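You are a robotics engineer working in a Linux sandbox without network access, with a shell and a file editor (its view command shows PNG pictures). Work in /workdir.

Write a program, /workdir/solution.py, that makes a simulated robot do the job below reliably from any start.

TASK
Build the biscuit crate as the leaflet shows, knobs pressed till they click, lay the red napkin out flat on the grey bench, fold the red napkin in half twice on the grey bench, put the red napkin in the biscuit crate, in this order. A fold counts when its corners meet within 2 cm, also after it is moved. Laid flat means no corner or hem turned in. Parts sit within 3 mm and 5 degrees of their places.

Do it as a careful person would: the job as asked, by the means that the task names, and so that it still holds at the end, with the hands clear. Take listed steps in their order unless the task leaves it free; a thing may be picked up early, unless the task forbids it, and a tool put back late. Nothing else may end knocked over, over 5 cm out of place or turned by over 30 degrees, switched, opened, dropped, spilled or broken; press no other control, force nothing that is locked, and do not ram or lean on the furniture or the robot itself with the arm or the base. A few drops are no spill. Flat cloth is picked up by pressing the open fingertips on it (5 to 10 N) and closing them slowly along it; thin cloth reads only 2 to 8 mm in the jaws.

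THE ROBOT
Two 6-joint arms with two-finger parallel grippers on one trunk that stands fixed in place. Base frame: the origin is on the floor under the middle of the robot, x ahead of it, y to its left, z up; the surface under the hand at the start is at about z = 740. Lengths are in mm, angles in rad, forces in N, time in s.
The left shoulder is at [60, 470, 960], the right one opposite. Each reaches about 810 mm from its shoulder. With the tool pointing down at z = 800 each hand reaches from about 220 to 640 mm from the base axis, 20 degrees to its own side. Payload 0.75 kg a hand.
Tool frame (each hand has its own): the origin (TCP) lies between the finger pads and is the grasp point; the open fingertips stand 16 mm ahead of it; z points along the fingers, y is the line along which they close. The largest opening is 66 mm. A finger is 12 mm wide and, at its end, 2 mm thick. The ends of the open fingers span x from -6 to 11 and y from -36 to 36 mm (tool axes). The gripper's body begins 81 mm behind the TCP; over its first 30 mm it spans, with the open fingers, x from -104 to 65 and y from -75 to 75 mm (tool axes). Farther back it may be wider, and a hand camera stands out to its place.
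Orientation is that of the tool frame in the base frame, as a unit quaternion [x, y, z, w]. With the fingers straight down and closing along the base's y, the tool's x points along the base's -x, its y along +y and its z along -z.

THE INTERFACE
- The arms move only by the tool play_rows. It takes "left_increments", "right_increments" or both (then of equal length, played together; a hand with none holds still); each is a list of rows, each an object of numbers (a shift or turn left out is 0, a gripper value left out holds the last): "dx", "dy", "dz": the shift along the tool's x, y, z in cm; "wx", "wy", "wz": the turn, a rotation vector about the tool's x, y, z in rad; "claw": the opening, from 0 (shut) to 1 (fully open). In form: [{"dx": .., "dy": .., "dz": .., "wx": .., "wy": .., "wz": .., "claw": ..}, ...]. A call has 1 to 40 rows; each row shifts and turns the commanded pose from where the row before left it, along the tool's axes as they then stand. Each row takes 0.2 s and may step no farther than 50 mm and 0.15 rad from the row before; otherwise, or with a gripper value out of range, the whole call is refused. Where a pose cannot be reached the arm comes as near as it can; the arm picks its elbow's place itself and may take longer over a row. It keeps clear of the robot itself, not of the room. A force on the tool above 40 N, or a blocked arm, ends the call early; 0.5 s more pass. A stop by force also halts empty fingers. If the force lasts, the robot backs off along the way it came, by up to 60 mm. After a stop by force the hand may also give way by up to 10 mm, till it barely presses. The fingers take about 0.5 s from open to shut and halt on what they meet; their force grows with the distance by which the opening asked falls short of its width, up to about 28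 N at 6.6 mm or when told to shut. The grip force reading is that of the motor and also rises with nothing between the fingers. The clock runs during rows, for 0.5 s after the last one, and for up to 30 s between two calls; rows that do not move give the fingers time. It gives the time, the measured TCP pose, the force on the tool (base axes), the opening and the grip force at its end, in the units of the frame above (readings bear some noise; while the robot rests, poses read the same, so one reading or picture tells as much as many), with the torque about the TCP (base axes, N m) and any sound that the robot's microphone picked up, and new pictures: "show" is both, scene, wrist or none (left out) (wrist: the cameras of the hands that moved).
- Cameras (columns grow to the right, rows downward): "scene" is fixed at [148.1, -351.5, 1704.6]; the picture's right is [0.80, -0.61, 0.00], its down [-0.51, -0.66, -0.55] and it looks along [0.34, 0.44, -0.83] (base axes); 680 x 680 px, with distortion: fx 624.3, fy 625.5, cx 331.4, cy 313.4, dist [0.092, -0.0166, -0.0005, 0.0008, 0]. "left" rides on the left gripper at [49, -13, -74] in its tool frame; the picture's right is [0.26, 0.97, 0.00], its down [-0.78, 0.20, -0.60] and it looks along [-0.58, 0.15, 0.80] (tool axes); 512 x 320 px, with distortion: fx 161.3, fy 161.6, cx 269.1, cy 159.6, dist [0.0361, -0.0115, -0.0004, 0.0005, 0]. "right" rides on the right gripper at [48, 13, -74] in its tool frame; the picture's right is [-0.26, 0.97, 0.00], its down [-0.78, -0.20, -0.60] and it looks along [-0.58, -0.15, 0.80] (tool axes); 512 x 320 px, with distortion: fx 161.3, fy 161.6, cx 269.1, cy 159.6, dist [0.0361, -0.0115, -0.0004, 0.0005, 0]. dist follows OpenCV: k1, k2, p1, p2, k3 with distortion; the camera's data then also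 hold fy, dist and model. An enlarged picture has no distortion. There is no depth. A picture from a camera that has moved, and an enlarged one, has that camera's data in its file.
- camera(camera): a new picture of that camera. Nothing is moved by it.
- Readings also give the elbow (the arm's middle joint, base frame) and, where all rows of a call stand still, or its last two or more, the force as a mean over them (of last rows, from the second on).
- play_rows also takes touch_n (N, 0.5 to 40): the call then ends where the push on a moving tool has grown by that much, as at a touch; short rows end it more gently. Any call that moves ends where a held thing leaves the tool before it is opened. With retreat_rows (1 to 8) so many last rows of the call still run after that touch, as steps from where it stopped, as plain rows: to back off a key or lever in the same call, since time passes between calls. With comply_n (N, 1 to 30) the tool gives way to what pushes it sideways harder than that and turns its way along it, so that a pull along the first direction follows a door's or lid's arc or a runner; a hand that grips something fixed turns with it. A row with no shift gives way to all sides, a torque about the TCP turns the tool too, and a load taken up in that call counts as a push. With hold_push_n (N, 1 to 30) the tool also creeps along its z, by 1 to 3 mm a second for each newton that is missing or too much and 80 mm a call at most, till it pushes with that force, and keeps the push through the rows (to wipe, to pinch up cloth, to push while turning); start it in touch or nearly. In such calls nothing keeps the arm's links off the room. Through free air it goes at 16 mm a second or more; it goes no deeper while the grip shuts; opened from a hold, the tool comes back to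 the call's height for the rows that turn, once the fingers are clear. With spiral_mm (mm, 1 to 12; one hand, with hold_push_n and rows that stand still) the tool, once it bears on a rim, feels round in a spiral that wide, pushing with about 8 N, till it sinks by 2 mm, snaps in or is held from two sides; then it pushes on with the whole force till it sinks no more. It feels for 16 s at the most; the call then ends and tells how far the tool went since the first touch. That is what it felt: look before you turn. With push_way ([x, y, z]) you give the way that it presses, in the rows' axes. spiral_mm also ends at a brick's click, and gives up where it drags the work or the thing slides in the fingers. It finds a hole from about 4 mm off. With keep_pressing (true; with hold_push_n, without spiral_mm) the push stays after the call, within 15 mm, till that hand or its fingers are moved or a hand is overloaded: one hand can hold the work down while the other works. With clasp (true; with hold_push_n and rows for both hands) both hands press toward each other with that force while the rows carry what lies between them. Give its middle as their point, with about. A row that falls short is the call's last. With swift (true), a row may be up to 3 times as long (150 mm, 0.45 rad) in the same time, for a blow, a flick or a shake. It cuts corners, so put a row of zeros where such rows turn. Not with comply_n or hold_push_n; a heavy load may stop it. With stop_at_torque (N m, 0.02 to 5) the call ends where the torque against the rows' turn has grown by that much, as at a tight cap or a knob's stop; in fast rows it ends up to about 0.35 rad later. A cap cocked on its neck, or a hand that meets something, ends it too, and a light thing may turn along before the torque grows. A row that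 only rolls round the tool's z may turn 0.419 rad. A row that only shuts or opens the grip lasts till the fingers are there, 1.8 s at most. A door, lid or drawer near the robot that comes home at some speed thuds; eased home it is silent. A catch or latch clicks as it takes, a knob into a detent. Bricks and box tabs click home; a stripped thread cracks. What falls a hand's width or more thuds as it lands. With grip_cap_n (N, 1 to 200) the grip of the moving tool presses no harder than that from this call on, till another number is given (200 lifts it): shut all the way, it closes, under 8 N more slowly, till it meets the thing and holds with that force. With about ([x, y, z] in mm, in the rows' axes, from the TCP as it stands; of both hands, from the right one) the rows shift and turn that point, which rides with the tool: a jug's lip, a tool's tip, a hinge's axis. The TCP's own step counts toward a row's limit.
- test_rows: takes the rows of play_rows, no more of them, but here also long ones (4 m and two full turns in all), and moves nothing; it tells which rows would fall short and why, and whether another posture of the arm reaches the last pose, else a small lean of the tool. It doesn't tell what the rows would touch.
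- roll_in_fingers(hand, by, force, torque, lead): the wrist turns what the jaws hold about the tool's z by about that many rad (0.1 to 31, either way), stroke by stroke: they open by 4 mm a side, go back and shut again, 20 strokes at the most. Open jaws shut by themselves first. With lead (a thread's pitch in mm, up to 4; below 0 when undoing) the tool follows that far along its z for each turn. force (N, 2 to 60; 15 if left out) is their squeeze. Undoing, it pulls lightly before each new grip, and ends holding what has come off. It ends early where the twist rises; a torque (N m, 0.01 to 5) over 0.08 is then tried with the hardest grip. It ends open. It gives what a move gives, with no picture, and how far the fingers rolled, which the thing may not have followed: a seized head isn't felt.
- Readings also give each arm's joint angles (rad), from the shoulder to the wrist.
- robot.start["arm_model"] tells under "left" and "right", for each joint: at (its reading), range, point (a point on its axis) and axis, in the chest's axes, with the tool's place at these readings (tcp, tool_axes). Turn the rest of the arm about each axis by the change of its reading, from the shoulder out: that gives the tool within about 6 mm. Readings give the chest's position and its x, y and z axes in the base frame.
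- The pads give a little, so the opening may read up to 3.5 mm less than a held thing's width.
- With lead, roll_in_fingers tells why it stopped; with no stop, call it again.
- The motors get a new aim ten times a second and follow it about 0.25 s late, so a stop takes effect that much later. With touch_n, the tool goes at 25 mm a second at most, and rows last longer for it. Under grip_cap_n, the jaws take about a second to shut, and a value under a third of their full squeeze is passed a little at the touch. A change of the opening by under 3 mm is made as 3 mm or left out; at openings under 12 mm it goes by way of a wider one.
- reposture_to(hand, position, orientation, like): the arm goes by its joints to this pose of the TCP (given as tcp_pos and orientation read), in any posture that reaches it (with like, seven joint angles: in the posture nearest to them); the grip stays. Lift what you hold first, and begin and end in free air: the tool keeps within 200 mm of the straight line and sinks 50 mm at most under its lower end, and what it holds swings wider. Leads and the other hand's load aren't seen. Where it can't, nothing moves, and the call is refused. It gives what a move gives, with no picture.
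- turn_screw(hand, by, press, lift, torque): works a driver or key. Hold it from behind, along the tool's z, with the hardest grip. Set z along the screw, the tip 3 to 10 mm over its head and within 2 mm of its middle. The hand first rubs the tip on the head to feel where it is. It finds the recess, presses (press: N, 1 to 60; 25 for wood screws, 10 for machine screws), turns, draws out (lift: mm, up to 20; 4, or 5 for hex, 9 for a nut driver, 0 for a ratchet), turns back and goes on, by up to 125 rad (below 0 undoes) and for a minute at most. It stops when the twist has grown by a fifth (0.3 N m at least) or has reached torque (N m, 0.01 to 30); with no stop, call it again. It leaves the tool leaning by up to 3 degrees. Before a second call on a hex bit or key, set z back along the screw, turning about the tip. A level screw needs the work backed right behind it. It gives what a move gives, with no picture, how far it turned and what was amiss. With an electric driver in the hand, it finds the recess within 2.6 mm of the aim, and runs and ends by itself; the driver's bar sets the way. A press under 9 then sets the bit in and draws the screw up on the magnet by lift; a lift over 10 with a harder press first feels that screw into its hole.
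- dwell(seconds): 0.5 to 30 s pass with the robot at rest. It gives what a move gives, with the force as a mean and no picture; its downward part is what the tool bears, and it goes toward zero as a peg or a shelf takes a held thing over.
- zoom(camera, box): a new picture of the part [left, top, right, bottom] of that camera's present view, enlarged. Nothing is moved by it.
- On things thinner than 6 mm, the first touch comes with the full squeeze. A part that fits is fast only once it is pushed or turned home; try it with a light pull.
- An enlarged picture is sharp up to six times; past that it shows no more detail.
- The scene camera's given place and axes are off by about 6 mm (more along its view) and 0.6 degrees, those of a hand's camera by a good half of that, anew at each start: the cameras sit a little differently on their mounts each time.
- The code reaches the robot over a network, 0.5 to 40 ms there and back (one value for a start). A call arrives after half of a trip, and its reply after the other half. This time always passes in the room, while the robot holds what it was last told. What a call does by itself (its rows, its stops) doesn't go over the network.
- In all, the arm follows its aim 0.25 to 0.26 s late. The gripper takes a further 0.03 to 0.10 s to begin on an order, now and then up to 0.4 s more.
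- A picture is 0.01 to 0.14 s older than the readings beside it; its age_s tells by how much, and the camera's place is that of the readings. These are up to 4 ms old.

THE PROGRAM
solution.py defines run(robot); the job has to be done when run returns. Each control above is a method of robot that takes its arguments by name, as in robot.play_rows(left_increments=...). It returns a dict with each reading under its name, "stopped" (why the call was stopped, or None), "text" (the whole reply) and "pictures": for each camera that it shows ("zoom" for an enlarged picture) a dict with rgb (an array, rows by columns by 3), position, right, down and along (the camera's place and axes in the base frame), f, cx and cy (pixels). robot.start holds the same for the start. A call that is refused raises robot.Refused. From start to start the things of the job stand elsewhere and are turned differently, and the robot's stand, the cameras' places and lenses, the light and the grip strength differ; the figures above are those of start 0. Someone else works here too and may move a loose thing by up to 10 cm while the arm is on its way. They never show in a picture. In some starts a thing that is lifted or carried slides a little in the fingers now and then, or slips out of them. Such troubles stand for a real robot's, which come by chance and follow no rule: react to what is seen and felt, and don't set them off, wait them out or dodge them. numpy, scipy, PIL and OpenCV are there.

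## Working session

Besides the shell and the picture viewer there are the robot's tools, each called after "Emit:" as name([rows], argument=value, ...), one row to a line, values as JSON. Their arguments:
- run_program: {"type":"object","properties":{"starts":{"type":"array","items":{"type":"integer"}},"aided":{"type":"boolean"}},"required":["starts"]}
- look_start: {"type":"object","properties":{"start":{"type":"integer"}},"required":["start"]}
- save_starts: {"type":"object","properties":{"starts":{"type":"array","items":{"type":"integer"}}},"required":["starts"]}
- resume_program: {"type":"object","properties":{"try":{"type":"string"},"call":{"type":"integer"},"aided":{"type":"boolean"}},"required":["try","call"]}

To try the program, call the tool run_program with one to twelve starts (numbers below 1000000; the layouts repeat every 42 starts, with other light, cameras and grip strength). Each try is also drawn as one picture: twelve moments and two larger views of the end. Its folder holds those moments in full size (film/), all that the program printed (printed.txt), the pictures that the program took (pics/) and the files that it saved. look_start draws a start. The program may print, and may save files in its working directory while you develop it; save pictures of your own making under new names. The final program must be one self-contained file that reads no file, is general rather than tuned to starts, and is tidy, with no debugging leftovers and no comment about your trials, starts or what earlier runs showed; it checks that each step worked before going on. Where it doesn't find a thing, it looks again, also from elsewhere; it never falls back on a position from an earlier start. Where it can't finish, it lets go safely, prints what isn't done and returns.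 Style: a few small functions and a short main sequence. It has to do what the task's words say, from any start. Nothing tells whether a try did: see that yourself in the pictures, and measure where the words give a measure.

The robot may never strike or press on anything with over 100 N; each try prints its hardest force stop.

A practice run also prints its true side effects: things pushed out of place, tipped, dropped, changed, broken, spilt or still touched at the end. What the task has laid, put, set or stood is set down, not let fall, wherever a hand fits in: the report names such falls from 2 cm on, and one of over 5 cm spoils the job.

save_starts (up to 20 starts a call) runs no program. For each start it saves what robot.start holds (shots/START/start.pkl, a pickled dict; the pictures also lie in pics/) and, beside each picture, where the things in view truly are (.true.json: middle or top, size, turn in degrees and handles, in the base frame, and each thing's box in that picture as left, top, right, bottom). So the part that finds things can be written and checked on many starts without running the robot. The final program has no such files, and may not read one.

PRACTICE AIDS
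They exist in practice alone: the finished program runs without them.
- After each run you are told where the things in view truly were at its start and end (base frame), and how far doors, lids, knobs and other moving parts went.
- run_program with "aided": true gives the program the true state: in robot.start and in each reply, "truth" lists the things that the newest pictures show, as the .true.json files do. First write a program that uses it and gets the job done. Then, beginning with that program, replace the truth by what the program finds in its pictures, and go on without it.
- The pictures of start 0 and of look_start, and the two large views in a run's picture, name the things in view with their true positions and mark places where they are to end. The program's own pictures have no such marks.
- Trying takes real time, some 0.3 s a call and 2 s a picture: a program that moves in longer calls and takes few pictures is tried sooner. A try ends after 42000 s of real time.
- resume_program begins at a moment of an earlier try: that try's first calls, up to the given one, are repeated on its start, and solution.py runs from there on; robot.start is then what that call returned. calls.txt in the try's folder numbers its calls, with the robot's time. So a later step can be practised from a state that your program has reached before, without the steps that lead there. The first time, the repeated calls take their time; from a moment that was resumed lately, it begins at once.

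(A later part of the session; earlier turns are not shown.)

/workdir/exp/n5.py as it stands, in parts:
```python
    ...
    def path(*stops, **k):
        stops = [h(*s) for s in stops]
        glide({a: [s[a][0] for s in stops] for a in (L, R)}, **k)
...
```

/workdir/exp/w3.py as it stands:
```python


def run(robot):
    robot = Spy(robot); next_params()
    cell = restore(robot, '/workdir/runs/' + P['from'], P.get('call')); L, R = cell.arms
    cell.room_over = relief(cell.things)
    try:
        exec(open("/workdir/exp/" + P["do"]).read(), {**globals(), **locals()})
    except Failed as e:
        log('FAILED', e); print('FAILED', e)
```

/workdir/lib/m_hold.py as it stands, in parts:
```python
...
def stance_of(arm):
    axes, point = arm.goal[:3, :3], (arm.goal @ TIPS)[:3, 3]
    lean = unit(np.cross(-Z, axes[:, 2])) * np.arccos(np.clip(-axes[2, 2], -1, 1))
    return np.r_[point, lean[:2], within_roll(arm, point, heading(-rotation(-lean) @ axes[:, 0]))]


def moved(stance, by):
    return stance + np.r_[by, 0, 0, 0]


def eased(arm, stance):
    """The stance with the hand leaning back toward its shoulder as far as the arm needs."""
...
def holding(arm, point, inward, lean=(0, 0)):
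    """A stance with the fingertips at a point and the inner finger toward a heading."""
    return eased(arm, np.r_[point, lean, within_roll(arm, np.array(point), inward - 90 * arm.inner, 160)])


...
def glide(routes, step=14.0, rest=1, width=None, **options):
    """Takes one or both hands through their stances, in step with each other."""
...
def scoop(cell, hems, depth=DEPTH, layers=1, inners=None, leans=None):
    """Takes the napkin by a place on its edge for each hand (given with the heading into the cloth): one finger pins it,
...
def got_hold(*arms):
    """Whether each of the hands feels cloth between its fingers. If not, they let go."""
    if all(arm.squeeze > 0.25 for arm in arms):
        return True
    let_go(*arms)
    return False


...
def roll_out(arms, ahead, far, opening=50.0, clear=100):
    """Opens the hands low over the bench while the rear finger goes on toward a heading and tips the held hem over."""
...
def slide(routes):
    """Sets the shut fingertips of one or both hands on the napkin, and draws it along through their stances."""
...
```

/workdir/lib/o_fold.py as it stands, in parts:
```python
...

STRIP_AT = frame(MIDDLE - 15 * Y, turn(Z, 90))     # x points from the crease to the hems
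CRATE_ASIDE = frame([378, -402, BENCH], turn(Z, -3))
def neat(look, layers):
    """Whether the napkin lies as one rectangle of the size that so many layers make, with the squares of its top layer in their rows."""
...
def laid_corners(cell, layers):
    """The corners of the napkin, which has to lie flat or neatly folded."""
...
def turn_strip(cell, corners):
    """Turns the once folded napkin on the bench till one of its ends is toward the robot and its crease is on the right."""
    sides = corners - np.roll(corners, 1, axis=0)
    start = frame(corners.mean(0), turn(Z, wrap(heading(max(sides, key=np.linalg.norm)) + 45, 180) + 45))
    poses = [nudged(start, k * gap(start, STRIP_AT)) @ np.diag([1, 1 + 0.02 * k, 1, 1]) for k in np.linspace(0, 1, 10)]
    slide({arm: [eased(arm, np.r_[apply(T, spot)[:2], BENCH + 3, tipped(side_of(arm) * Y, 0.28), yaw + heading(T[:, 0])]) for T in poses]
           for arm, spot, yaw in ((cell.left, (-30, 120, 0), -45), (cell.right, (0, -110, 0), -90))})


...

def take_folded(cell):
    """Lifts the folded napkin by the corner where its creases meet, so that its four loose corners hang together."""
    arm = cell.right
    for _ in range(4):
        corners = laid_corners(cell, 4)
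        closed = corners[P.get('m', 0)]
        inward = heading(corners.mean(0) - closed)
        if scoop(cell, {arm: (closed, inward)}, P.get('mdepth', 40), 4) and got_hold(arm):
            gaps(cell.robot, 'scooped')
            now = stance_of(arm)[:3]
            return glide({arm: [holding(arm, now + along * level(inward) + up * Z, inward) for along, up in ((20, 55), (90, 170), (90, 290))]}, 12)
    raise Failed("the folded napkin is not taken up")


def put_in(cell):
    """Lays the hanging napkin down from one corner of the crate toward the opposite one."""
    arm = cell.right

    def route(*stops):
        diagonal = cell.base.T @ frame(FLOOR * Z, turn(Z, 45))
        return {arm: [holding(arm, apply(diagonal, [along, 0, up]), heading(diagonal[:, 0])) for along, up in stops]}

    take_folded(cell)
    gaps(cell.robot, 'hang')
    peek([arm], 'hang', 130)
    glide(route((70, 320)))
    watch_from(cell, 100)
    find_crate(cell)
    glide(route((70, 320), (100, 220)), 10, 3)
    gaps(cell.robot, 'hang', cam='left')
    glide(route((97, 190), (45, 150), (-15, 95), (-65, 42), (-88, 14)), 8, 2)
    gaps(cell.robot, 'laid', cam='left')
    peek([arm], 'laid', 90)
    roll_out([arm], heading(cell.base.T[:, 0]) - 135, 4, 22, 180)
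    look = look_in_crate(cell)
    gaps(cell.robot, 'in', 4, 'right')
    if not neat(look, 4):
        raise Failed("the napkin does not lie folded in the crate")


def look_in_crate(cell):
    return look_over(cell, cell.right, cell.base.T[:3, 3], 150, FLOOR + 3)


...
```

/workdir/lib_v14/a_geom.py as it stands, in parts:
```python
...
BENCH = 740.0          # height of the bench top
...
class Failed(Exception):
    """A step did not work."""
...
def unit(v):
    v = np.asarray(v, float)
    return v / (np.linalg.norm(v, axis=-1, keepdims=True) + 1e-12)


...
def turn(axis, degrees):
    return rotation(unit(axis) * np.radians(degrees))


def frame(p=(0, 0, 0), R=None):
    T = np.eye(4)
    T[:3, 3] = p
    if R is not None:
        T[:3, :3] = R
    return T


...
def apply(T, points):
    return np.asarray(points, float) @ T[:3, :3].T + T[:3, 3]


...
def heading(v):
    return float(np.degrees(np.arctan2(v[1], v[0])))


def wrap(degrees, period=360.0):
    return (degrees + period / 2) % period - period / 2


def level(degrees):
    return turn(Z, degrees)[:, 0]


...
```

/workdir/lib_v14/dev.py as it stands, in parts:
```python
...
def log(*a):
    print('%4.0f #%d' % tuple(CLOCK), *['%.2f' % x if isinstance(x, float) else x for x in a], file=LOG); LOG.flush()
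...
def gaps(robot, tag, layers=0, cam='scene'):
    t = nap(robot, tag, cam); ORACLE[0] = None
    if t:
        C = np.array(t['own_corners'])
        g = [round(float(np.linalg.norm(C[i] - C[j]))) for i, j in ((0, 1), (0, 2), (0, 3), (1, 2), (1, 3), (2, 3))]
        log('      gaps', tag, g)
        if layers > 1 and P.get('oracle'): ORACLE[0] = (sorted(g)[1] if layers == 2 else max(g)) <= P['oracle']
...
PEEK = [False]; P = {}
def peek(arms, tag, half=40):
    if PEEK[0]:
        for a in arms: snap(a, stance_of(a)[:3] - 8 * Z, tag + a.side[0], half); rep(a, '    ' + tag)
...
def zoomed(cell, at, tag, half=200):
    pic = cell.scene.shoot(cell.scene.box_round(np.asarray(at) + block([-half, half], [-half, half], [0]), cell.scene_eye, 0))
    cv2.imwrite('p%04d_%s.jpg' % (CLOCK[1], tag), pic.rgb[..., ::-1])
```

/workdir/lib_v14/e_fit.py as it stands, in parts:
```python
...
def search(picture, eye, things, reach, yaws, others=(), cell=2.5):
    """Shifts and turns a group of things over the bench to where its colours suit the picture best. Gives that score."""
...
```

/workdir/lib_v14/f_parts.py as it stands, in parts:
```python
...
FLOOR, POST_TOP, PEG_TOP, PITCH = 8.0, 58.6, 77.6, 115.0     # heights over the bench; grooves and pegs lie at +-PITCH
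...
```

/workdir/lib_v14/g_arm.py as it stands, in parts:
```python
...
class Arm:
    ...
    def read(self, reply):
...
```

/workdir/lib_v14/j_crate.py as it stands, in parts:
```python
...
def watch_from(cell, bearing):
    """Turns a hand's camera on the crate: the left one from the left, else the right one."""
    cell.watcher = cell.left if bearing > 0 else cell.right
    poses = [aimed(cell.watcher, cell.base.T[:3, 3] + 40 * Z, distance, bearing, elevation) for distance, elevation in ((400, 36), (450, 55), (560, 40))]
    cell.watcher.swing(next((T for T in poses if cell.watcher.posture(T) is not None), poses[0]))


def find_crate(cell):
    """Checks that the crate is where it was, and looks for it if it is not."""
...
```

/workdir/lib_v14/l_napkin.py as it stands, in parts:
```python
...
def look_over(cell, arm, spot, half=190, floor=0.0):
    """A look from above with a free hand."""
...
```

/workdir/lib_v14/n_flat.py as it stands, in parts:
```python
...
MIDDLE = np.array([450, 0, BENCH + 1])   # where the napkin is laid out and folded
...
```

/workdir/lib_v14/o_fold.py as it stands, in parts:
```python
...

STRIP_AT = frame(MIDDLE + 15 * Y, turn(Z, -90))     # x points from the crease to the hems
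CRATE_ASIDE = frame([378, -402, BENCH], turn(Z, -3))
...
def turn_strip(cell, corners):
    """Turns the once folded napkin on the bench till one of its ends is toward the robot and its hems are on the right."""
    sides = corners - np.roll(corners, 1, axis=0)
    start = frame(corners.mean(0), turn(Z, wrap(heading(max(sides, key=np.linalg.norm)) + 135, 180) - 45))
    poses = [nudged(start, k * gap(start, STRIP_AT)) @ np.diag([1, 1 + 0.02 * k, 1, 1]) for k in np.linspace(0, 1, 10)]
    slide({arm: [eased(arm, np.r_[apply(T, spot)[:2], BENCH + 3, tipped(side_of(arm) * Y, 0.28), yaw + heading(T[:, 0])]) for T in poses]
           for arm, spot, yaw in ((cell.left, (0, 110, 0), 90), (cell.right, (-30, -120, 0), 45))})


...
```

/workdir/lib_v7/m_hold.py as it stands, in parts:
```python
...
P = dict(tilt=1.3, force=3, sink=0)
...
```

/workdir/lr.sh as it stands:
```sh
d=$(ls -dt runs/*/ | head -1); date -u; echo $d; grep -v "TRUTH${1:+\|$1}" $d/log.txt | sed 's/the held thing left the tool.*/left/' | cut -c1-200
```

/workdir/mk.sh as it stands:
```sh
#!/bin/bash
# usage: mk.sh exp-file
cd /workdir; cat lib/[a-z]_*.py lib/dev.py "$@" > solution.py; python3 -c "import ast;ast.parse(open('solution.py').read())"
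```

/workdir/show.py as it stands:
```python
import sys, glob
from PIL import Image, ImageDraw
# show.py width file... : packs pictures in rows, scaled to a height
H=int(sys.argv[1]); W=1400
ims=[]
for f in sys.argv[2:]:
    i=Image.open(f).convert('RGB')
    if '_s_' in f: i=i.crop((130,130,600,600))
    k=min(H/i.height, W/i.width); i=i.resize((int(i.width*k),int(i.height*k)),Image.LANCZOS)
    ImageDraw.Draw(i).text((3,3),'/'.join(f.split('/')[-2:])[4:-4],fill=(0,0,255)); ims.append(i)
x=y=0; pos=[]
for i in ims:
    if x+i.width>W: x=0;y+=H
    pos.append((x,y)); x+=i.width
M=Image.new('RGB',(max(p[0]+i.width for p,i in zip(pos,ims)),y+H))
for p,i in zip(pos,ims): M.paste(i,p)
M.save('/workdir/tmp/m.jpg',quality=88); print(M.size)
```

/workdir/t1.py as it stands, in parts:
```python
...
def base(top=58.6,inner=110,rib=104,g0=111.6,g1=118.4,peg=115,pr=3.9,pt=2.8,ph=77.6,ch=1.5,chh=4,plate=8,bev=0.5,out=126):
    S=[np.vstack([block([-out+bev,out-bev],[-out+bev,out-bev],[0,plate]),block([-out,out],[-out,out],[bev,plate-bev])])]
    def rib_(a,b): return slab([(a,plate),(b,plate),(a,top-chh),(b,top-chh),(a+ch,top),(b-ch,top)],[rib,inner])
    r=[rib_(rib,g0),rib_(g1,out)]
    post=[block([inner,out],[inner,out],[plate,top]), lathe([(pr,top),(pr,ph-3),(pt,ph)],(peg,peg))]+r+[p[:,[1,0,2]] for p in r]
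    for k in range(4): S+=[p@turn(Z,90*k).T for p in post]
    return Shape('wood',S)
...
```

```bash
cd /workdir; for d in runs/10[2-9]_start13 runs/11[01]_start13; do echo $d; grep -h "PARAMS\|gaps\|SCOOPED\|FAILED" $d/log.txt | cut -c1-150; done; cat lib/f_parts.py
```

```text
runs/102_start13
   0 #0 PARAMS {'from': '101_start13/once725.pkl', 'call': 743, 'do': 'd_f2.py', 'oracle': 24, 'way': 'B'}
 980 #748       gaps laid2 [329, 336, 3, 16, 327, 334]
1006 #762   SCOOPED 36 [3.0] [2.6] [2.0]
1006 #764       gaps scooped [292, 295, 4, 20, 292, 294]
1031 #777       gaps pinched [299, 302, 2, 16, 298, 301]
1037 #781       gaps hung [91, 56, 75, 40, 79, 52]
1044 #783       gaps down [80, 48, 40, 39, 87, 70]
1049 #790       gaps out [80, 46, 40, 40, 87, 69]
1055 #794       gaps laid4 [80, 46, 40, 40, 87, 69]
1055 #794 FAILED the napkin is not neatly folded
runs/103_start13
   0 #0 PARAMS {'from': '101_start13/once725.pkl', 'call': 743, 'do': 'd_f2.py', 'oracle': 24, 'way': 'B'}
 980 #748       gaps laid2 [329, 336, 3, 16, 327, 334]
1005 #761   SCOOPED 30.00 [2.6] [2.6] [1.1]
1005 #763       gaps scooped [279, 297, 5, 24, 281, 298]
1031 #774       gaps pinched [279, 304, 5, 28, 281, 305]
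1032 #776       gaps raised [267, 294, 4, 30, 268, 294]
1034 #780       gaps loose [267, 295, 5, 31, 268, 296]
1047 #790       gaps retaken [226, 270, 18, 47, 240, 284]
1054 #797       gaps laid2 [229, 271, 17, 45, 241, 283]
1054 #797 FAILED the napkin is not neatly folded
runs/104_start13
   0 #0 PARAMS {'from': '101_start13/once725.pkl', 'call': 743, 'do': 'd_p1.py', 'oracle': 24, 'tests': [[0.5, 14, 0.3, 4], [0.72, 24, 0.3, 4], [0.28,
 980 #748       gaps laid2 [329, 336, 3, 16, 327, 334]
runs/105_start13
   0 #0 PARAMS {'from': '101_start13/once725.pkl', 'call': 743, 'do': 'd_f2.py', 'oracle': 24, 'way': 'B', 'press': 14}
 980 #748       gaps laid2 [329, 336, 3, 16, 327, 334]
1002 #762       gaps pinched [285, 304, 16, 23, 297, 315]
1014 #770       gaps hung [51, 112, 99, 71, 71, 34]
1022 #773       gaps down [40, 84, 108, 63, 93, 32]
1026 #778       gaps out [40, 83, 107, 63, 93, 32]
1031 #782       gaps laid4 [40, 83, 107, 63, 93, 32]
1031 #782 FAILED the napkin is not neatly folded
runs/106_start13
   0 #0 PARAMS {'from': '101_start13/once725.pkl', 'call': 743, 'do': 'd_f2.py', 'oracle': 24, 'way': 'B', 'press': 8}
 980 #748       gaps laid2 [329, 336, 3, 16, 327, 334]
1009 #768       gaps pinched [286, 303, 20, 21, 300, 317]
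1016 #776       gaps laid2 [287, 303, 19, 21, 301, 317]
1052 #798       gaps pinched [247, 266, 23, 23, 266, 285]
1058 #803       gaps hung [40, 24, 26, 38, 38, 6]
1065 #805       gaps down [41, 13, 21, 49, 53, 9]
1070 #810       gaps out [41, 14, 21, 48, 53, 8]
1074 #814       gaps laid4 [41, 14, 21, 48, 53, 8]
1074 #814 FAILED the napkin is not neatly folded
runs/107_start13
   0 #0 PARAMS {'from': '101_start13/once725.pkl', 'call': 743, 'do': 'd_f2.py', 'oracle': 24, 'way': 'B', 'press': 15}
 980 #748       gaps laid2 [329, 336, 3, 16, 327, 334]
1003 #763       gaps gathered [298, 308, 2, 17, 298, 307]
1014 #769       gaps pinched [286, 296, 2, 18, 287, 297]
1020 #774       gaps hung [50, 60, 38, 39, 39, 23]
1028 #776       gaps down [72, 106, 77, 65, 43, 29]
1032 #781       gaps out [72, 105, 76, 65, 43, 29]
1037 #785       gaps laid4 [72, 105, 76, 65, 43, 29]
1037 #785 FAILED the napkin is not neatly folded
runs/108_start13
   0 #0 PARAMS {'from': '101_start13/once725.pkl', 'call': 743, 'do': 'd_f2.py', 'oracle': 24, 'way': 'B', 'press': 15}
 980 #748       gaps laid2 [329, 336, 3, 16, 327, 334]
1002 #763       gaps gathered [296, 306, 2, 17, 296, 306]
1016 #768       gaps pinched [281, 293, 5, 18, 284, 296]
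1022 #773       gaps hung [60, 80, 88, 72, 86, 19]
1030 #775       gaps down [40, 84, 111, 83, 108, 27]
1034 #780       gaps out [41, 84, 111, 83, 109, 28]
1039 #784       gaps laid4 [41, 84, 111, 83, 109, 28]
1039 #784 FAILED the napkin is not neatly folded
runs/109_start13
   0 #0 PARAMS {'from': '101_start13/once725.pkl', 'call': 743, 'do': 'd_f2.py', 'oracle': 24, 'way': 'B', 'press': 15, 'shut': 3.0, 'opening': 62}
 980 #748       gaps laid2 [329, 336, 3, 16, 327, 334]
1010 #769       gaps gathered [278, 294, 3, 21, 277, 293]
1022 #775       gaps pinched [276, 297, 2, 25, 277, 297]
1028 #780       gaps hung [41, 115, 93, 99, 92, 44]
1035 #782       gaps down [44, 91, 138, 82, 147, 73]
1040 #787       gaps out [47, 92, 138, 82, 148, 74]
1045 #791       gaps laid4 [47, 92, 138, 82, 148, 74]
1045 #791 FAILED the napkin is not neatly folded
runs/110_start13
   0 #0 PARAMS {'from': '101_start13/once725.pkl', 'call': 743, 'do': 'd_p2.py', 'oracle': 24}
 980 #748       gaps laid2 [329, 336, 3, 16, 327, 334]
runs/111_start13
   0 #0 PARAMS {'from': '101_start13/once725.pkl', 'call': 743, 'do': 'd_f2.py', 'oracle': 24, 'way': 'B'}
 980 #748       gaps laid2 [329, 336, 3, 16, 327, 334]
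1013 #766   SCOOPED 30.00 [2.6, 2.0] [2.0, 2.0] [1.1, 1.4]
1013 #769       gaps scooped [305, 329, 3, 49, 304, 328]
1018 #771       gaps apex [192, 265, 3, 196, 192, 263]
1023 #775       gaps down [30, 173, 3, 159, 31, 170]
1026 #780       gaps out [6, 160, 3, 166, 9, 158]
1031 #784       gaps laid4 [6, 160, 3, 166, 9, 158]
1031 #784 FAILED the napkin is not neatly folded


# ---------------------------------------------------------------- the parts of the crate

FLOOR, POST_TOP, PEG_TOP, PITCH = 8.0, 58.6, 77.6, 115.0     # heights over the bench; grooves and pegs lie at +-PITCH


def base_shape():
    plate = np.vstack([block([-125.5, 125.5], [-125.5, 125.5], [0, FLOOR]), block([-126, 126], [-126, 126], [0.5, 7.5])])
    ribs = [slab([(a, FLOOR), (b, FLOOR), (a, POST_TOP - 4), (b, POST_TOP - 4), (a + 1.5, POST_TOP), (b - 1.5, POST_TOP)],
                 [104, 110]) for a, b in ((104, 111.6), (118.4, 126))]
    post = [block([110, 126], [110, 126], [FLOOR, POST_TOP]), *ribs, *(rib[:, [1, 0, 2]] for rib in ribs),
            lathe([(3.9, POST_TOP), (3.9, PEG_TOP - 3), (2.8, PEG_TOP)], (PITCH, PITCH))]
    return Shape("wood", [plate] + [solid @ turn(Z, 90 * k).T for k in range(4) for solid in post])


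def side_shape(colour):
    arch = slab([(90 * np.cos(a), 50 + 22 * np.sin(a)) for a in np.linspace(0, np.pi, 25)], [-3, 3])
    return Shape(colour, [block([-109, 109], [-3, 3], [0, 50])] + [arch] * (colour == "cream"))


def rail_shape():
    leg = [(46.8, 8), (37.3, 8), (37.3, 32)] + [(35.5 + 11.3 * np.cos(a), 30.7 + 11.3 * np.sin(a)) for a in np.linspace(0, np.pi / 2, 5)]
    solids = [block([-126, 126], [-11, 11], [0, 8]), block([-37.5, 37.5], [-6, 6], [32, 42])]
    return Shape("brown", solids + [slab([(s * x, z) for x, z in leg], [-6, 6]) for s in (1, -1)],
                 holes=[(np.array([s * PITCH, 0, 8]), 4.35) for s in (1, -1)])


BASE, RAIL = base_shape(), rail_shape()
RED, CREAM, GREEN = map(side_shape, ("red", "cream", "green"))
KNOB = Shape("red", [lathe([(8.8, 0), (8.8, 10.7)]), lathe([(8.8, 10.7), (11, 15.4), (11, 20), (7.8, 26), (3, 28)])])
BULB = np.array([0, 0, 17.7])            # the middle of a knob's head
RACK = Shape("grey", [block([-121, 121], [-68, 68], [0, 11.5])])
BOARD = Shape("grey", [block([-185, 135], [-75, 150], [-8, 0]), block([-100, 100], [75, 150], [0, 12])]
              + [lathe([(3, 0), (3, 8)], (-165, 37.5 + y), 8) for y in (-80, -27, 27, 80)], spacing=50)
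```

```bash
cd /workdir; cp -r lib lib_v15; python3 - <<'E'
from sub import sub
s=open('lib/o_fold.py').read()
a=s.index('def take_folded'); b=s.index('def look_in_crate')
s=s[:a]+'''def take_folded(cell):
    """Lifts the folded napkin by its four corners, which keeps them together."""
    arm = cell.right
    for _ in range(4):
        corners = laid_corners(cell, 4)
        inward = heading(corners[3] - corners[1])
        if scoop(cell, {arm: (corners[1], inward)}, P.get('cdepth', 50), 4, {arm: 1}) and got_hold(arm):
            gaps(cell.robot, 'scooped')
            now = stance_of(arm)[:3]
            return glide({arm: [holding(arm, now + along * level(inward) + up * Z, inward) for along, up in ((25, 60), (110, 180), (120, 290))]}, 12)
    raise Failed("the folded napkin is not taken up")


def lay_folded(arm, diagonal):
    route = lambda *stops: {arm: [holding(arm, apply(diagonal, [along, 0, up]), heading(diagonal[:, 0])) for along, up in stops]}
    glide(route((70, 320), (100, 215)), 10, 3)
    gaps(arm.robot, 'hang', cam='left')
    glide(route((100, 190), (62, 140), (15, 88), (-26, 44), (-44, 13)), 8, 2)
    gaps(arm.robot, 'laid', cam='left')
    peek([arm], 'laid', 90)
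    roll_out([arm], heading(diagonal[:, 0]) + 180, 28, 24, 180)


def put_in(cell):
    """Lays the hanging napkin down from one corner of the crate toward the opposite one."""
    arm, diagonal = cell.right, lambda: cell.base.T @ frame(FLOOR * Z, turn(Z, 135))
    take_folded(cell)
    gaps(cell.robot, 'hang')
    peek([arm], 'hang', 130)
    glide({arm: [holding(arm, apply(diagonal(), [70, 0, 320]), 135)]})
    watch_from(cell, 100)
    find_crate(cell)
    lay_folded(arm, diagonal())
    look = look_in_crate(cell)
    gaps(cell.robot, 'in', 4, 'right')
    if not neat(look, 4):
        raise Failed("the napkin does not lie folded in the crate")


'''+s[b:]
s=s.replace("STRIP_AT = frame(MIDDLE - 15 * Y, turn(Z, 90))","STRIP_AT = frame(MIDDLE + 15 * Y, turn(Z, -90))")
s=s.replace("and its crease is on the right.","and its hems are on the right.")
s=s.replace("wrap(heading(max(sides, key=np.linalg.norm)) + 45, 180) + 45))","wrap(heading(max(sides, key=np.linalg.norm)) + 135, 180) - 45))")
s=s.replace("((cell.left, (-30, 120, 0), -45), (cell.right, (0, -110, 0), -90))","((cell.left, (0, 110, 0), 90), (cell.right, (-30, -120, 0), 45))")
open('lib/o_fold.py','w').write(s)
E
cat > exp/d_c.py <<'E'
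PEEK[0] = True
for centre in P['centres']:
    take_folded(cell)
    gaps(cell.robot, 'hang')
    lay_folded(R, frame([*centre, BENCH], turn(Z, 135)))
    gaps(cell.robot, 'out')
    look_over(cell, R, centre, 150, 3); 
put_in(cell); log('STOWED')
E
echo '[{"from":"117_start13/twice811.pkl","call":811,"do":"d_c.py","oracle":45,"centres":[[410,-30],[530,15]]}]' > tmp/params.json; ./mk.sh exp/w3.py; grep -n "def watch_from" -A12 lib/j_crate.py; grep -n "def find_crate" -A25 lib/j_crate.py
```

```text
52:def watch_from(cell, bearing):
53-    """Turns a hand's camera on the crate: the left one from the left, else the right one."""
54-    cell.watcher = cell.left if bearing > 0 else cell.right
55-    poses = [aimed(cell.watcher, cell.base.T[:3, 3] + 40 * Z, distance, bearing, elevation) for distance, elevation in ((400, 36), (450, 55), (560, 40))]
56-    cell.watcher.swing(next((T for T in poses if cell.watcher.posture(T) is not None), poses[0]))
57-
58-
59-def find_crate(cell):
60-    """Checks that the crate is where it was, and looks for it if it is not."""
61-    base, arm = cell.base, cell.watcher
62-    for attempt in range(4):
63-        before = base.expect(base.T, (8, 8, 0), (0, 0, 3)).T
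64-        cell.fit(cell.views([base.corners], cell.arms if attempt > 1 else [arm], scene=attempt > 0), [base], (12,) + NEAR)
59:def find_crate(cell):
60-    """Checks that the crate is where it was, and looks for it if it is not."""
61-    base, arm = cell.base, cell.watcher
62-    for attempt in range(4):
63-        before = base.expect(base.T, (8, 8, 0), (0, 0, 3)).T
64-        cell.fit(cell.views([base.corners], cell.arms if attempt > 1 else [arm], scene=attempt > 0), [base], (12,) + NEAR)
65-        log('crate', attempt, base.share, deg(gap(before, base.T))[[0, 1, 5]])
66-        if base.share > 0.3:
67-            return cell.place_crate(base.T)
68-        cell.place_crate(before)
69-        picture, eye = (arm.camera.shoot(), arm.eye(arm.joints)) if attempt == 1 else (cell.scene.shoot(), cell.scene_eye)
70-        search(picture, eye, [base, *cell.built], 140, range(-45, 45, 3))
71-    raise Failed("the crate is not to be seen")
72-
73-
74-def crate_holds(cell):
75-    """Where the crate, as far as it is built, can be held to draw it along."""
76-    if not cell.built:
77-        return [(0, frame([-PITCH, y, 45], pointing_down(yaw))) for y in (-PITCH, PITCH) for yaw in (0, 90, -90)]
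78-    tops = {tuple(place[:2, 3]): (part, place) for part, place in cell.built.items() if part.shape is not KNOB}
79-    return [(cost, place @ hold) for part, place in tops.values() for cost, hold in wall_holds(part)]
80-
81-
82-def move_crate(cell, arm, goal, within):
83-    """Draws the crate over the bench while the other hand watches, going past the goal by as much as it lags."""
84-    base, bearing = cell.base, -110 if arm is cell.left else 100
```

Emit:
resume_program(try="117_start13", call=811, aided=true)

```text
start 13: the program ran to its end; ended at 1249 s after 101 calls; force stops 0; side effects: none; picture: runs/118_start13/film.png
truly, at the start (base frame, mm): crate base middle [464.0, 87.0, 779.0], turned -101.0 degrees; green fir side middle [499.0, 437.0, 773.0], turned 0.0 degrees; red star side middle [499.0, 402.0, 773.0], turned 0.0 degrees; cream arched side middle [499.0, 367.0, 784.0], turned 0.0 degrees; green fir side middle [500.0, 332.0, 773.0], turned 0.0 degrees; handle rail middle [499.0, 518.0, 781.0], turned 0.0 degrees; handle rail middle [499.0, 475.0, 781.0], turned 0.0 degrees; red corner knob middle [296.0, 506.0, 751.0], turned -63.0 degrees; red corner knob middle [282.0, 429.0, 751.0], turned -5.0 degrees; red corner knob middle [377.0, 285.0, 751.0], turned -68.0 degrees; red corner knob middle [286.0, 331.0, 751.0], turned 159.0 degrees; red napkin middle [483.0, -229.0, 757.0], its own corners [[441.0, -255.0, 740.0], [388.0, -229.0, 757.0], [434.0, -199.0, 771.0], [572.0, -304.0, 741.0]], 25% lying open; grey bench top [645.0, 30.0, 740.0], turned 90.0 degrees; biscuit crate top [464.0, 87.0, 749.0], turned -101.0 degrees; crate parts board middle [474.0, 422.0, 750.0], turned -90.0 degrees
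truly, at the end (base frame, mm): crate base middle [370.0, -406.0, 779.0], turned -93.0 degrees; green fir side middle [364.0, -521.0, 775.0], turned 177.0 degrees; red star side middle [255.0, -401.0, 775.0], turned -93.0 degrees; cream arched side middle [485.0, -410.0, 786.0], turned 87.0 degrees; green fir side middle [375.0, -291.0, 775.0], turned -3.0 degrees; handle rail middle [364.0, -521.0, 821.0], turned 177.0 degrees; handle rail middle [375.0, -291.0, 822.0], turned -3.0 degrees; red corner knob middle [249.0, -515.0, 823.0], turned 47.0 degrees; red corner knob middle [490.0, -296.0, 823.0], turned 63.0 degrees; red corner knob middle [479.0, -526.0, 823.0], turned -50.0 degrees; red corner knob middle [260.0, -286.0, 823.0], turned 121.0 degrees; red napkin middle [332.0, -420.0, 759.0], its own corners [[420.0, -458.0, 755.0], [421.0, -452.0, 751.0], [434.0, -443.0, 757.0], [403.0, -461.0, 750.0]], 23% lying open; grey bench top [645.0, 30.0, 740.0], turned 90.0 degrees; biscuit crate top [370.0, -406.0, 749.0], turned -93.0 degrees
```

```bash
cd /workdir; ./lr.sh 'NAP\|plan\|edges'; d=$(ls -dt runs/*/ | head -1); python3 show.py 215 $(ls $d/[pv]0*.jpg | sort -t/ -k4.2)
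```

```text
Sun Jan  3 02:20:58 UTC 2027
runs/118_start13/
   0 #0 PARAMS {'from': '117_start13/twice811.pkl', 'call': 811, 'do': 'd_c.py', 'oracle': 45, 'centres': [[410, -30], [530, 15]]}
1080 #816       gaps laid4 [8, 12, 3, 11, 6, 10]
1080 #816 NEAT 4 [-1.2  0.9  7.7  9.8] squares 16 regular 16 [3.6 3.6 3.7 5.2 5.5 8.6]
1098 #825   straddle [ 4.1  1.8 -0.   2.1]
1102 #827     g r p [582.9 -35.7 759.9] err [ 4.  -7.2 -0.4] [-0.   0.7 -0.8] F [-7.9 -8.9 23.4] w 6.30
1103 #828   clamp [(4.3, 7.3)]
1105 #829   SCOOPED 50 [4.3] [4.0] [6.1]
1105 #830     up r p [576.  -27.7 781.9] err [-2.9  0.8 -2.3] [-0.3  0.3  0.3] F [14.3  9.7 -7.3] w 4.00
1105 #831       gaps scooped [14, 35, 7, 34, 10, 30]
1112 #833       gaps hang [14, 34, 7, 33, 9, 29]
1118 #835       gaps hang [14, 35, 7, 33, 9, 29]
1126 #837       gaps laid [13, 34, 6, 32, 10, 28]
1126 #838     laid r p [446.3 -56.4 773.9] err [3.2 2.8 4.7] [ 0.2 -0.5  0.1] F [ 4.2  4.2 -2.6] w 4.00
1130 #841       gaps out [18, 19, 3, 21, 15, 18]
1134 #847       gaps laid4 [18, 19, 3, 21, 15, 18]
1134 #847 NEAT 4 [-8.  -4.5 -2.2  3.8] squares 17 regular 16 [ 4.7  4.9  5.2  5.3  6.  10.8]
1151 #856   straddle [0.5 1.2 0.2 2.2]
1153 #857    STOP play_rows stopped in row 7 (right hand): left
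1156 #858    STOP play_rows stopped in row 8 (right hand): left
1156 #860     g r p [439.3 -55.7 758.1] err [ 2.9 -3.  -0. ] [ 0.3 -0.  -0.9] F [ 2.3 -0.5 20.9] w 4.60
1157 #861   clamp [(5.0, 12.3)]
1159 #862   SCOOPED 50 [5.0] [4.3] [10.4]
1159 #863     up r p [436.  -54.7 776.8] err [-0.4 -2.  -5.3] [-0.6  0.4  0.1] F [-0.7 -1.  -6.7] w 4.30
1159 #864       gaps scooped [17, 40, 8, 42, 19, 48]
1166 #866       gaps hang [18, 39, 9, 41, 19, 47]
1172 #868       gaps hang [17, 38, 10, 41, 19, 48]
1180 #870       gaps laid [17, 39, 10, 41, 19, 49]
1180 #871     laid r p [554.1 -20.9 765.2] err [-2.5 -0.9 -3.1] [-0.5  0.   0. ] F [-11.1  -9.7   5.5] w 4.30
1184 #874       gaps out [10, 18, 14, 21, 13, 30]
1190 #880       gaps laid4 [10, 18, 14, 21, 13, 30]
1190 #880 NEAT 4 [-6.1 -0.1  3.4  4.8] squares 16 regular 16 [3.1 4.  4.9 5.  5.9 6.6]
1207 #889   straddle [ 4.   1.3 -0.3  1.7]
1211 #891     g r p [580.6 -38.5 759.9] err [ 3.2 -7.9 -0.7] [-0.2  1.  -0.7] F [-11.1 -10.6  21.4] w 7.30
1212 #892   clamp [(3.3, 27.7)]
1214 #893   SCOOPED 50 [3.3] [3.3] [27.3]
1214 #894     up r p [574.2 -34.5 777.2] err [-3.1 -3.9 -7.4] [-0.7  0.9 -0.1] F [-0.2 -0.9 -6. ] w 3.30
1214 #895       gaps scooped [13, 35, 11, 41, 12, 46]
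1220 #897       gaps hang [12, 35, 10, 40, 11, 44]
1220 #898     hang r p [ 490.    54.8 1067.5] err [-2.6 -1.1 -4.6] [-0.6  0.6 -0.3] F [ 2.  -0.2 -5.4] w 3.30
1230 #901 crate 0 0.58 [-0.  -0.2  0.2]
1234 #903       gaps hang [12, 35, 9, 40, 12, 44]
1242 #905       gaps laid [12, 36, 10, 41, 11, 45]
1242 #906     laid r p [ 407.  -426.7  779.2] err [ 0.5 -1.5  2.2] [-0.1 -0.2  0.2] F [-6.   0.1  3.9] w 3.30
1248 #912       gaps in [7, 21, 18, 17, 20, 37]
1248 #912 NEAT 4 [-1.3  3.6  9.1 44.1] squares 15 regular 15 [1.3 1.7 1.7 3.  4.3 6.3]
1248 #912 STOWED
(1376, 1075)
```

View /workdir/tmp/m.jpg

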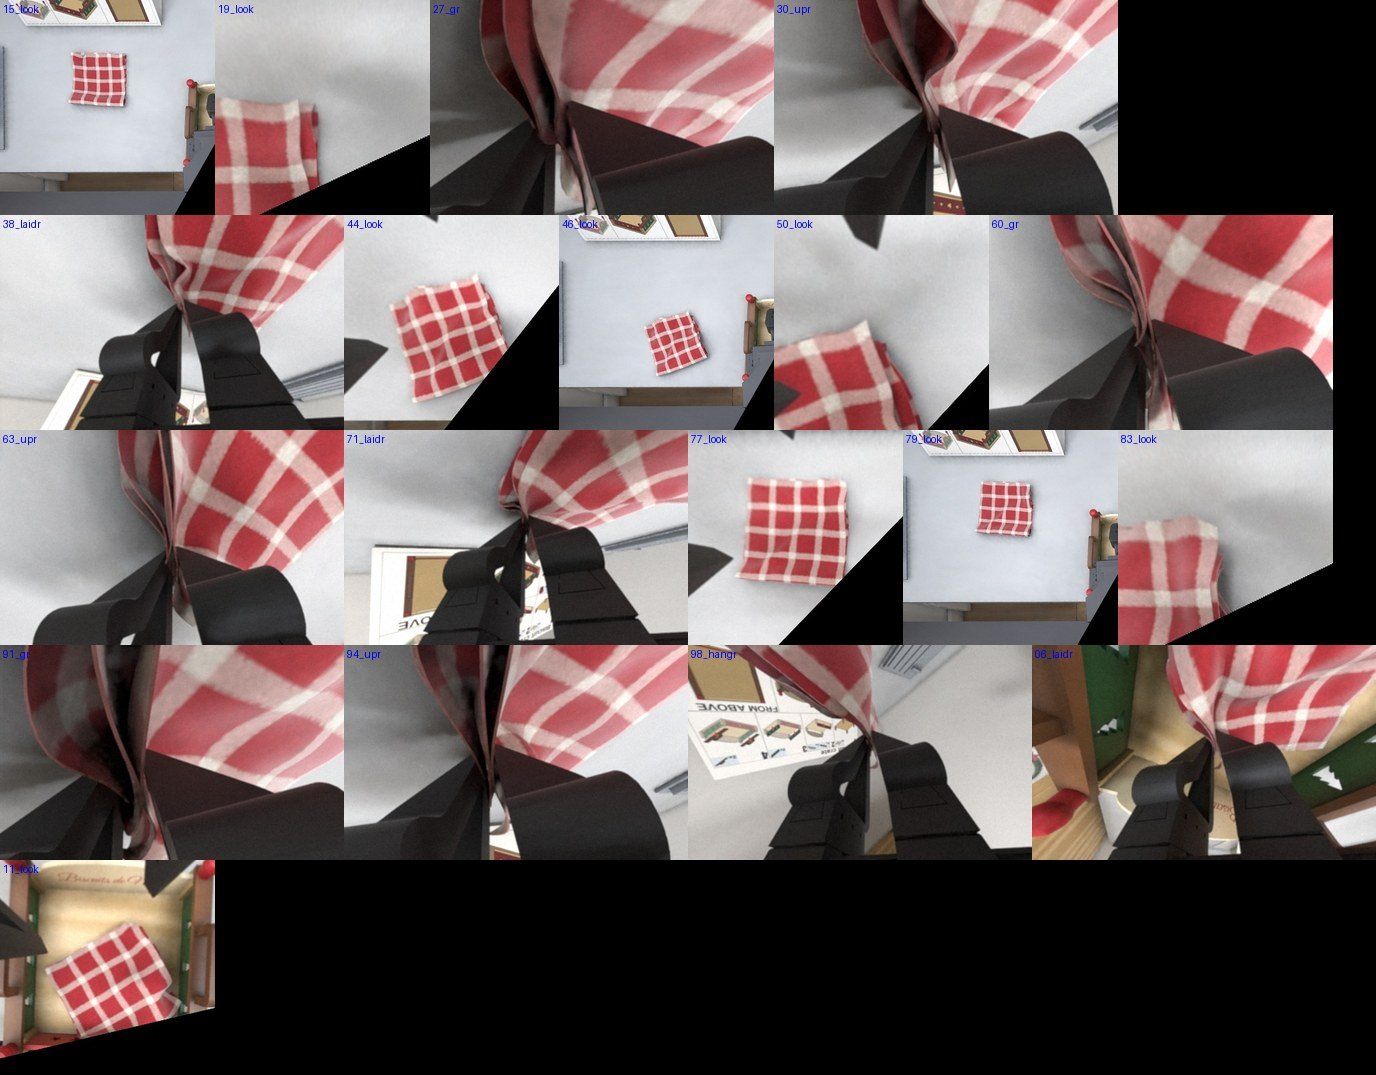

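```bash
cd /workdir; python3 - <<'E'
import re,numpy as np
np.set_printoptions(precision=0,suppress=True,linewidth=200)
for l in open('runs/118_start13/log.txt'):
    m=re.search(r'NAP (\w+) (\[\[.*\]\])',l)
    if m:
        C=np.array(eval(m.group(2)),float)
        print(m.group(1).ljust(8), C[3], [ (C[i]-C[3]).tolist() for i in (0,1,2)])
E
grep -n "twice\|scooped\|gaps" runs/0[89]*_start*/log.txt runs/100*/log.txt | grep -i "gaps in\|gaps laid4\|gaps laid " | head -20
```

```text
laid4    [608. -66. 741.] [[-1.0, -3.0, 1.0], [6.0, 0.0, 0.0], [1.0, 7.0, 7.0]]
scooped  [576. -31. 774.] [[-3.0, 0.0, -6.0], [7.0, 7.0, 0.0], [-3.0, -9.0, 28.0]]
hang     [ 499.   56. 1063.] [[-2.0, 0.0, -7.0], [7.0, 6.0, 2.0], [-10.0, -10.0, 25.0]]
hang     [340.  33. 960.] [[-4.0, -3.0, -5.0], [6.0, 6.0, -3.0], [1.0, 2.0, 29.0]]
laid     [444. -65. 764.] [[-4.0, -3.0, -4.0], [6.0, 6.0, -5.0], [4.0, 8.0, 27.0]]
out      [465. -90. 741.] [[1.0, -3.0, 0.0], [-3.0, 15.0, 0.0], [11.0, 6.0, 13.0]]
laid4    [465. -90. 741.] [[1.0, -3.0, 0.0], [-3.0, 15.0, 0.0], [11.0, 6.0, 13.0]]
scooped  [424. -73. 763.] [[4.0, 4.0, 6.0], [9.0, 17.0, -3.0], [16.0, 26.0, 37.0]]
hang     [ 320.  -15. 1051.] [[1.0, 3.0, 8.0], [9.0, 17.0, 1.0], [7.0, 21.0, 42.0]]
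hang     [450.  68. 944.] [[0.0, 0.0, 10.0], [12.0, 12.0, 9.0], [9.0, -2.0, 47.0]]
laid     [549. -33. 746.] [[0.0, 1.0, 10.0], [13.0, 12.0, 8.0], [4.0, 8.0, 48.0]]
out      [579. -68. 741.] [[11.0, -8.0, 3.0], [13.0, 1.0, 0.0], [26.0, -9.0, 13.0]]
laid4    [579. -68. 741.] [[11.0, -8.0, 3.0], [13.0, 1.0, 0.0], [26.0, -9.0, 13.0]]
scooped  [563. -48. 762.] [[6.0, 5.0, 8.0], [8.0, 8.0, -4.0], [35.0, 14.0, 26.0]]
hang     [ 485.   43. 1051.] [[3.0, 3.0, 9.0], [8.0, 8.0, -1.0], [26.0, 5.0, 35.0]]
hang     [ 292. -338.  971.] [[6.0, 7.0, 2.0], [5.0, 4.0, -10.0], [38.0, 21.0, 6.0]]
laid     [ 389. -445.  769.] [[6.0, 7.0, 3.0], [5.0, 5.0, -9.0], [39.0, 22.0, 7.0]]
in       [ 403. -461.  750.] [[17.0, 3.0, 5.0], [18.0, 9.0, 1.0], [31.0, 18.0, 7.0]]
runs/097_start14/log.txt:164: 480 #350       gaps laid4 [107, 76, 12, 37, 96, 64]
runs/097_start25/log.txt:180: 641 #397       gaps laid4 [8, 7, 14, 2, 17, 17]
```

```bash
cd /workdir; cat > exp/d_b.py <<'E'
PEEK[0] = True
arm = R
for test in P['tests']:
    P.update(test)
    corners = laid_corners(cell, 4)
    crease = corners[[0, 3]].mean(0)
    inward = heading(corners[1:3].mean(0) - crease)
    if not scoop(cell, {arm: (crease, inward)}, P['depth'], 4, {arm: -1}): raise Failed('no scoop')
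    gaps(cell.robot, 'scooped')
    now = stance_of(arm)[:3]; lean = stance_of(arm)[3:5]
    glide({arm: [holding(arm, now + along * level(inward) + up * Z, inward, lean) for along, up in ((15, 45), (60, 110), (90, 200))]}, 12, 3)
    gaps(cell.robot, 'hang'); zoomed(cell, stance_of(arm)[:3] * [1, 1, 0] + 880 * Z, 'hang', 130)
    F = frame([490, -20, BENCH])
    route = lambda *stops: {arm: [holding(arm, apply(F, [along, 0, up]), 0, lean) for along, up in stops]}
    glide(route((92, 200), (92, 165)), 10, 3)
    gaps(cell.robot, 'hang')
    glide(route((90, 138), (50, 112), (5, 78), (-35, 40), (-52, 15)), 8, 2)
    gaps(cell.robot, 'laid'); peek([arm], 'laid', 90)
    roll_out([arm], 180, 20, 24, 120)
    gaps(cell.robot, 'out')
    look_over(cell, R, F[:3, 3], 150, 3)
E
echo '[{"from":"117_start13/twice811.pkl","call":811,"do":"d_b.py","oracle":60,"tests":[{"depth":36,"pin":14},{"depth":36,"pin":5},{"depth":28,"pin":8}]}]' > tmp/params.json; ./mk.sh exp/w3.py
cat > tmp/rel.py <<'E'
import re,numpy as np,sys,glob,os
np.set_printoptions(precision=0,suppress=True,linewidth=200)
d=sys.argv[1] if len(sys.argv)>1 else max(glob.glob('runs/*/'),key=os.path.getmtime)
for l in open(d+'/log.txt'):
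    m=re.search(r'NAP (\w+) (\[\[.*\]\])',l)
    if m:
        C=np.array(eval(m.group(2)),float)
        print(m.group(1).ljust(8), C[3], [ (C[i]-C[3]).astype(int).tolist() for i in (0,1,2)], round(max(np.linalg.norm(a-b) for a in C for b in C)))
    elif re.search('SCOOPED|clamp|JAM|FAILED|NEAT|PINCHED|STOP',l): print(l.rstrip()[:150])
E
```

```text
(no output)
```

Emit:
resume_program(try="117_start13", call=811, aided=true)

```text
start 13: the program ran to its end; ended at 1130 s after 39 calls; force stops 1, the hardest at 45 N; side effects: none; picture: runs/119_start13/film.png
truly, at the start (base frame, mm): crate base middle [464.0, 87.0, 779.0], turned -101.0 degrees; green fir side middle [499.0, 437.0, 773.0], turned 0.0 degrees; red star side middle [499.0, 402.0, 773.0], turned 0.0 degrees; cream arched side middle [499.0, 367.0, 784.0], turned 0.0 degrees; green fir side middle [500.0, 332.0, 773.0], turned 0.0 degrees; handle rail middle [499.0, 518.0, 781.0], turned 0.0 degrees; handle rail middle [499.0, 475.0, 781.0], turned 0.0 degrees; red corner knob middle [296.0, 506.0, 751.0], turned -63.0 degrees; red corner knob middle [282.0, 429.0, 751.0], turned -5.0 degrees; red corner knob middle [377.0, 285.0, 751.0], turned -68.0 degrees; red corner knob middle [286.0, 331.0, 751.0], turned 159.0 degrees; red napkin middle [483.0, -229.0, 757.0], its own corners [[441.0, -255.0, 740.0], [388.0, -229.0, 757.0], [434.0, -199.0, 771.0], [572.0, -304.0, 741.0]], 25% lying open; grey bench top [645.0, 30.0, 740.0], turned 90.0 degrees; biscuit crate top [464.0, 87.0, 749.0], turned -101.0 degrees; crate parts board middle [474.0, 422.0, 750.0], turned -90.0 degrees
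truly, at the end (base frame, mm): crate base middle [370.0, -406.0, 779.0], turned -93.0 degrees; green fir side middle [364.0, -521.0, 775.0], turned 177.0 degrees; red star side middle [255.0, -401.0, 775.0], turned -93.0 degrees; cream arched side middle [485.0, -410.0, 786.0], turned 87.0 degrees; green fir side middle [375.0, -291.0, 775.0], turned -3.0 degrees; handle rail middle [364.0, -521.0, 821.0], turned 177.0 degrees; handle rail middle [375.0, -291.0, 822.0], turned -3.0 degrees; red corner knob middle [249.0, -515.0, 823.0], turned 47.0 degrees; red corner knob middle [490.0, -296.0, 823.0], turned 63.0 degrees; red corner knob middle [479.0, -526.0, 823.0], turned -50.0 degrees; red corner knob middle [260.0, -286.0, 823.0], turned 121.0 degrees; red napkin middle [508.0, -17.0, 757.0], its own corners [[578.0, -11.0, 741.0], [574.0, -32.0, 741.0], [563.0, -90.0, 741.0], [516.0, -65.0, 741.0]], 24% lying open; grey bench top [645.0, 30.0, 740.0], turned 90.0 degrees; biscuit crate top [370.0, -406.0, 749.0], turned -93.0 degrees; crate parts board middle [474.0, 422.0, 750.0], turned -90.0 degrees
FAILED the napkin is not neatly folded
```

```bash
cd /workdir; python3 tmp/rel.py; d=$(ls -dt runs/*/ | head -1); python3 show.py 215 $(ls $d/[pv]0*.jpg | sort -t/ -k4.2)
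```

```text
laid4    [608. -66. 741.] [[-1, -3, 1], [6, 0, 0], [1, 7, 7]] 12
1080 #816 NEAT 4 [-1.2  0.9  7.7  9.8] squares 16 regular 16 [3.6 3.7 3.7 5.2 5.5 8.5]
1100 #826    STOP play_rows stopped in row 10 (right hand): the force on the tool passed its limit at 45 N (the readings are from after the stop); the
1102 #828   clamp [(10.9, 29.6)]
1102 #828   JAM right 10.90
1106 #831   SCOOPED 36 [11.9] [12.2] [16.2]
scooped  [598. -68. 741.] [[0, -2, 1], [7, 0, 0], [-8, 0, 7]] 17
hang     [522. -25. 789.] [[56, 14, -48], [53, -4, -48], [57, 7, 16]] 75
hang     [563. -87. 741.] [[15, 76, 0], [14, 58, 0], [25, 20, 4]] 77
laid     [519. -68. 742.] [[59, 57, -1], [54, 36, -1], [61, -18, -1]] 82
out      [516. -65. 741.] [[62, 54, 0], [58, 33, 0], [47, -25, 0]] 82
laid4    [516. -65. 741.] [[62, 54, 0], [58, 33, 0], [47, -25, 0]] 82
1129 #850 NEAT 4 [20.8 24.8 44.6 45.6] squares 14 regular 10 [ 7.1  8.9 16.4 17.5 17.7 19.8]
1129 #850 FAILED the napkin is not neatly folded
(1333, 430)
```

View /workdir/tmp/m.jpg

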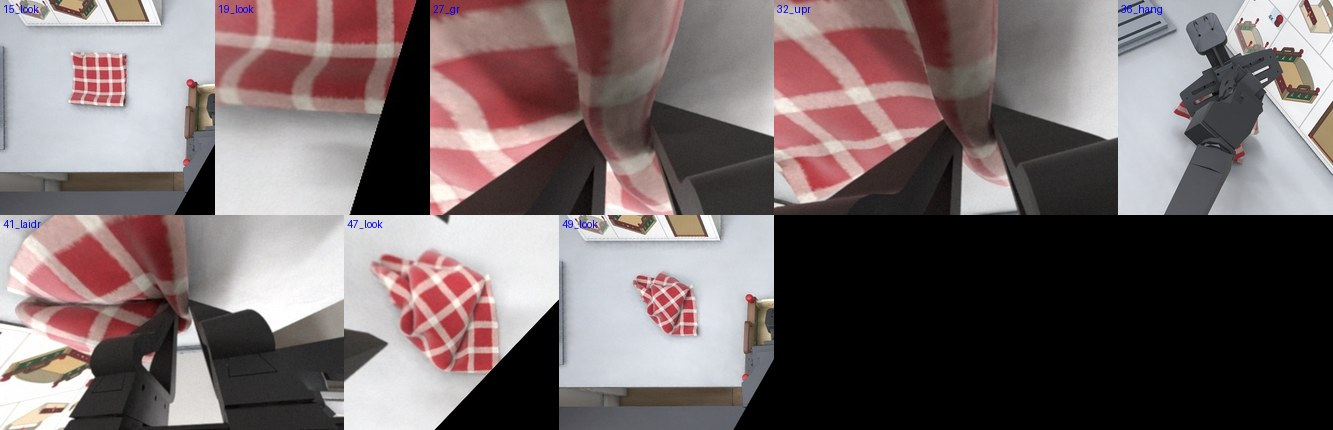

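```bash
cd /workdir; cat > exp/d_s.py <<'E'
PEEK[0] = True
arm = R
if P.get('slide'):
    corners = laid_corners(cell, 4)
    by = [490, -115, BENCH + 1] - corners[1]
    lead = max(corners, key=lambda corner: corner @ by)
    first = holding(arm, lead + 42 * unit(corners.mean(0) - lead) + 3 * Z, heading(lead - arm.shoulder) + 90 * arm.inner)
    slide({arm: [first, eased(arm, moved(first, by))]})
for test in P['tests']:
    P.update(test)
    corners = laid_corners(cell, 4)
    C, M = corners[1], corners[3]
    along, inw = unit(corners[0] - C), unit(corners[2] - C)
    if P['edge'] == 'far': along, inw = inw, along
    inward = heading(inw); spot = C + P['inset'] * along
    if not scoop(cell, {arm: (spot, inward)}, P['depth'], 4): raise Failed('no scoop')
    gaps(cell.robot, 'scooped')
    pin = spot + P['depth'] * inw; u = unit(corners.mean(0) - pin); Lh = (M - pin) @ u
    now = stance_of(arm)[:3]
    glide({arm: [holding(arm, now + a * u + up * Z, inward) for a, up in ((25, 60), (100, 170), (110, 240))]}, 12, 3)
    gaps(cell.robot, 'hang'); peek([arm], 'hang', 100)
    end = pin + [410, -30, BENCH + 1] - corners.mean(0) - Z
    route = lambda *stops: {arm: [holding(arm, end + a * Lh * u + (13 + up * (Lh - 5)) * Z, inward) for a, up in stops]}
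    glide(route((0.9, 1.3), (0.9, 1.15)), 10, 3)
    glide(route((0.9, 1.0), (0.68, 0.72), (0.42, 0.43), (0.18, 0.18), (0.05, 0)), 8, 2)
    gaps(cell.robot, 'laid'); peek([arm], 'laid', 90)
    roll_out([arm], inward + 180, 22, 28, 120)
    gaps(cell.robot, 'out')
    look_over(cell, R, [410, -30], 150, 3)
E
echo '[{"from":"117_start13/twice811.pkl","call":811,"do":"d_s.py","oracle":60,"slide":1,"tests":[{"edge":"right","inset":28,"depth":32,"pin":14},{"edge":"far","inset":28,"depth":32},{"edge":"right","inset":50,"depth":32}]}]' > tmp/params.json; ./mk.sh exp/w3.py
```

```text
(no output)
```

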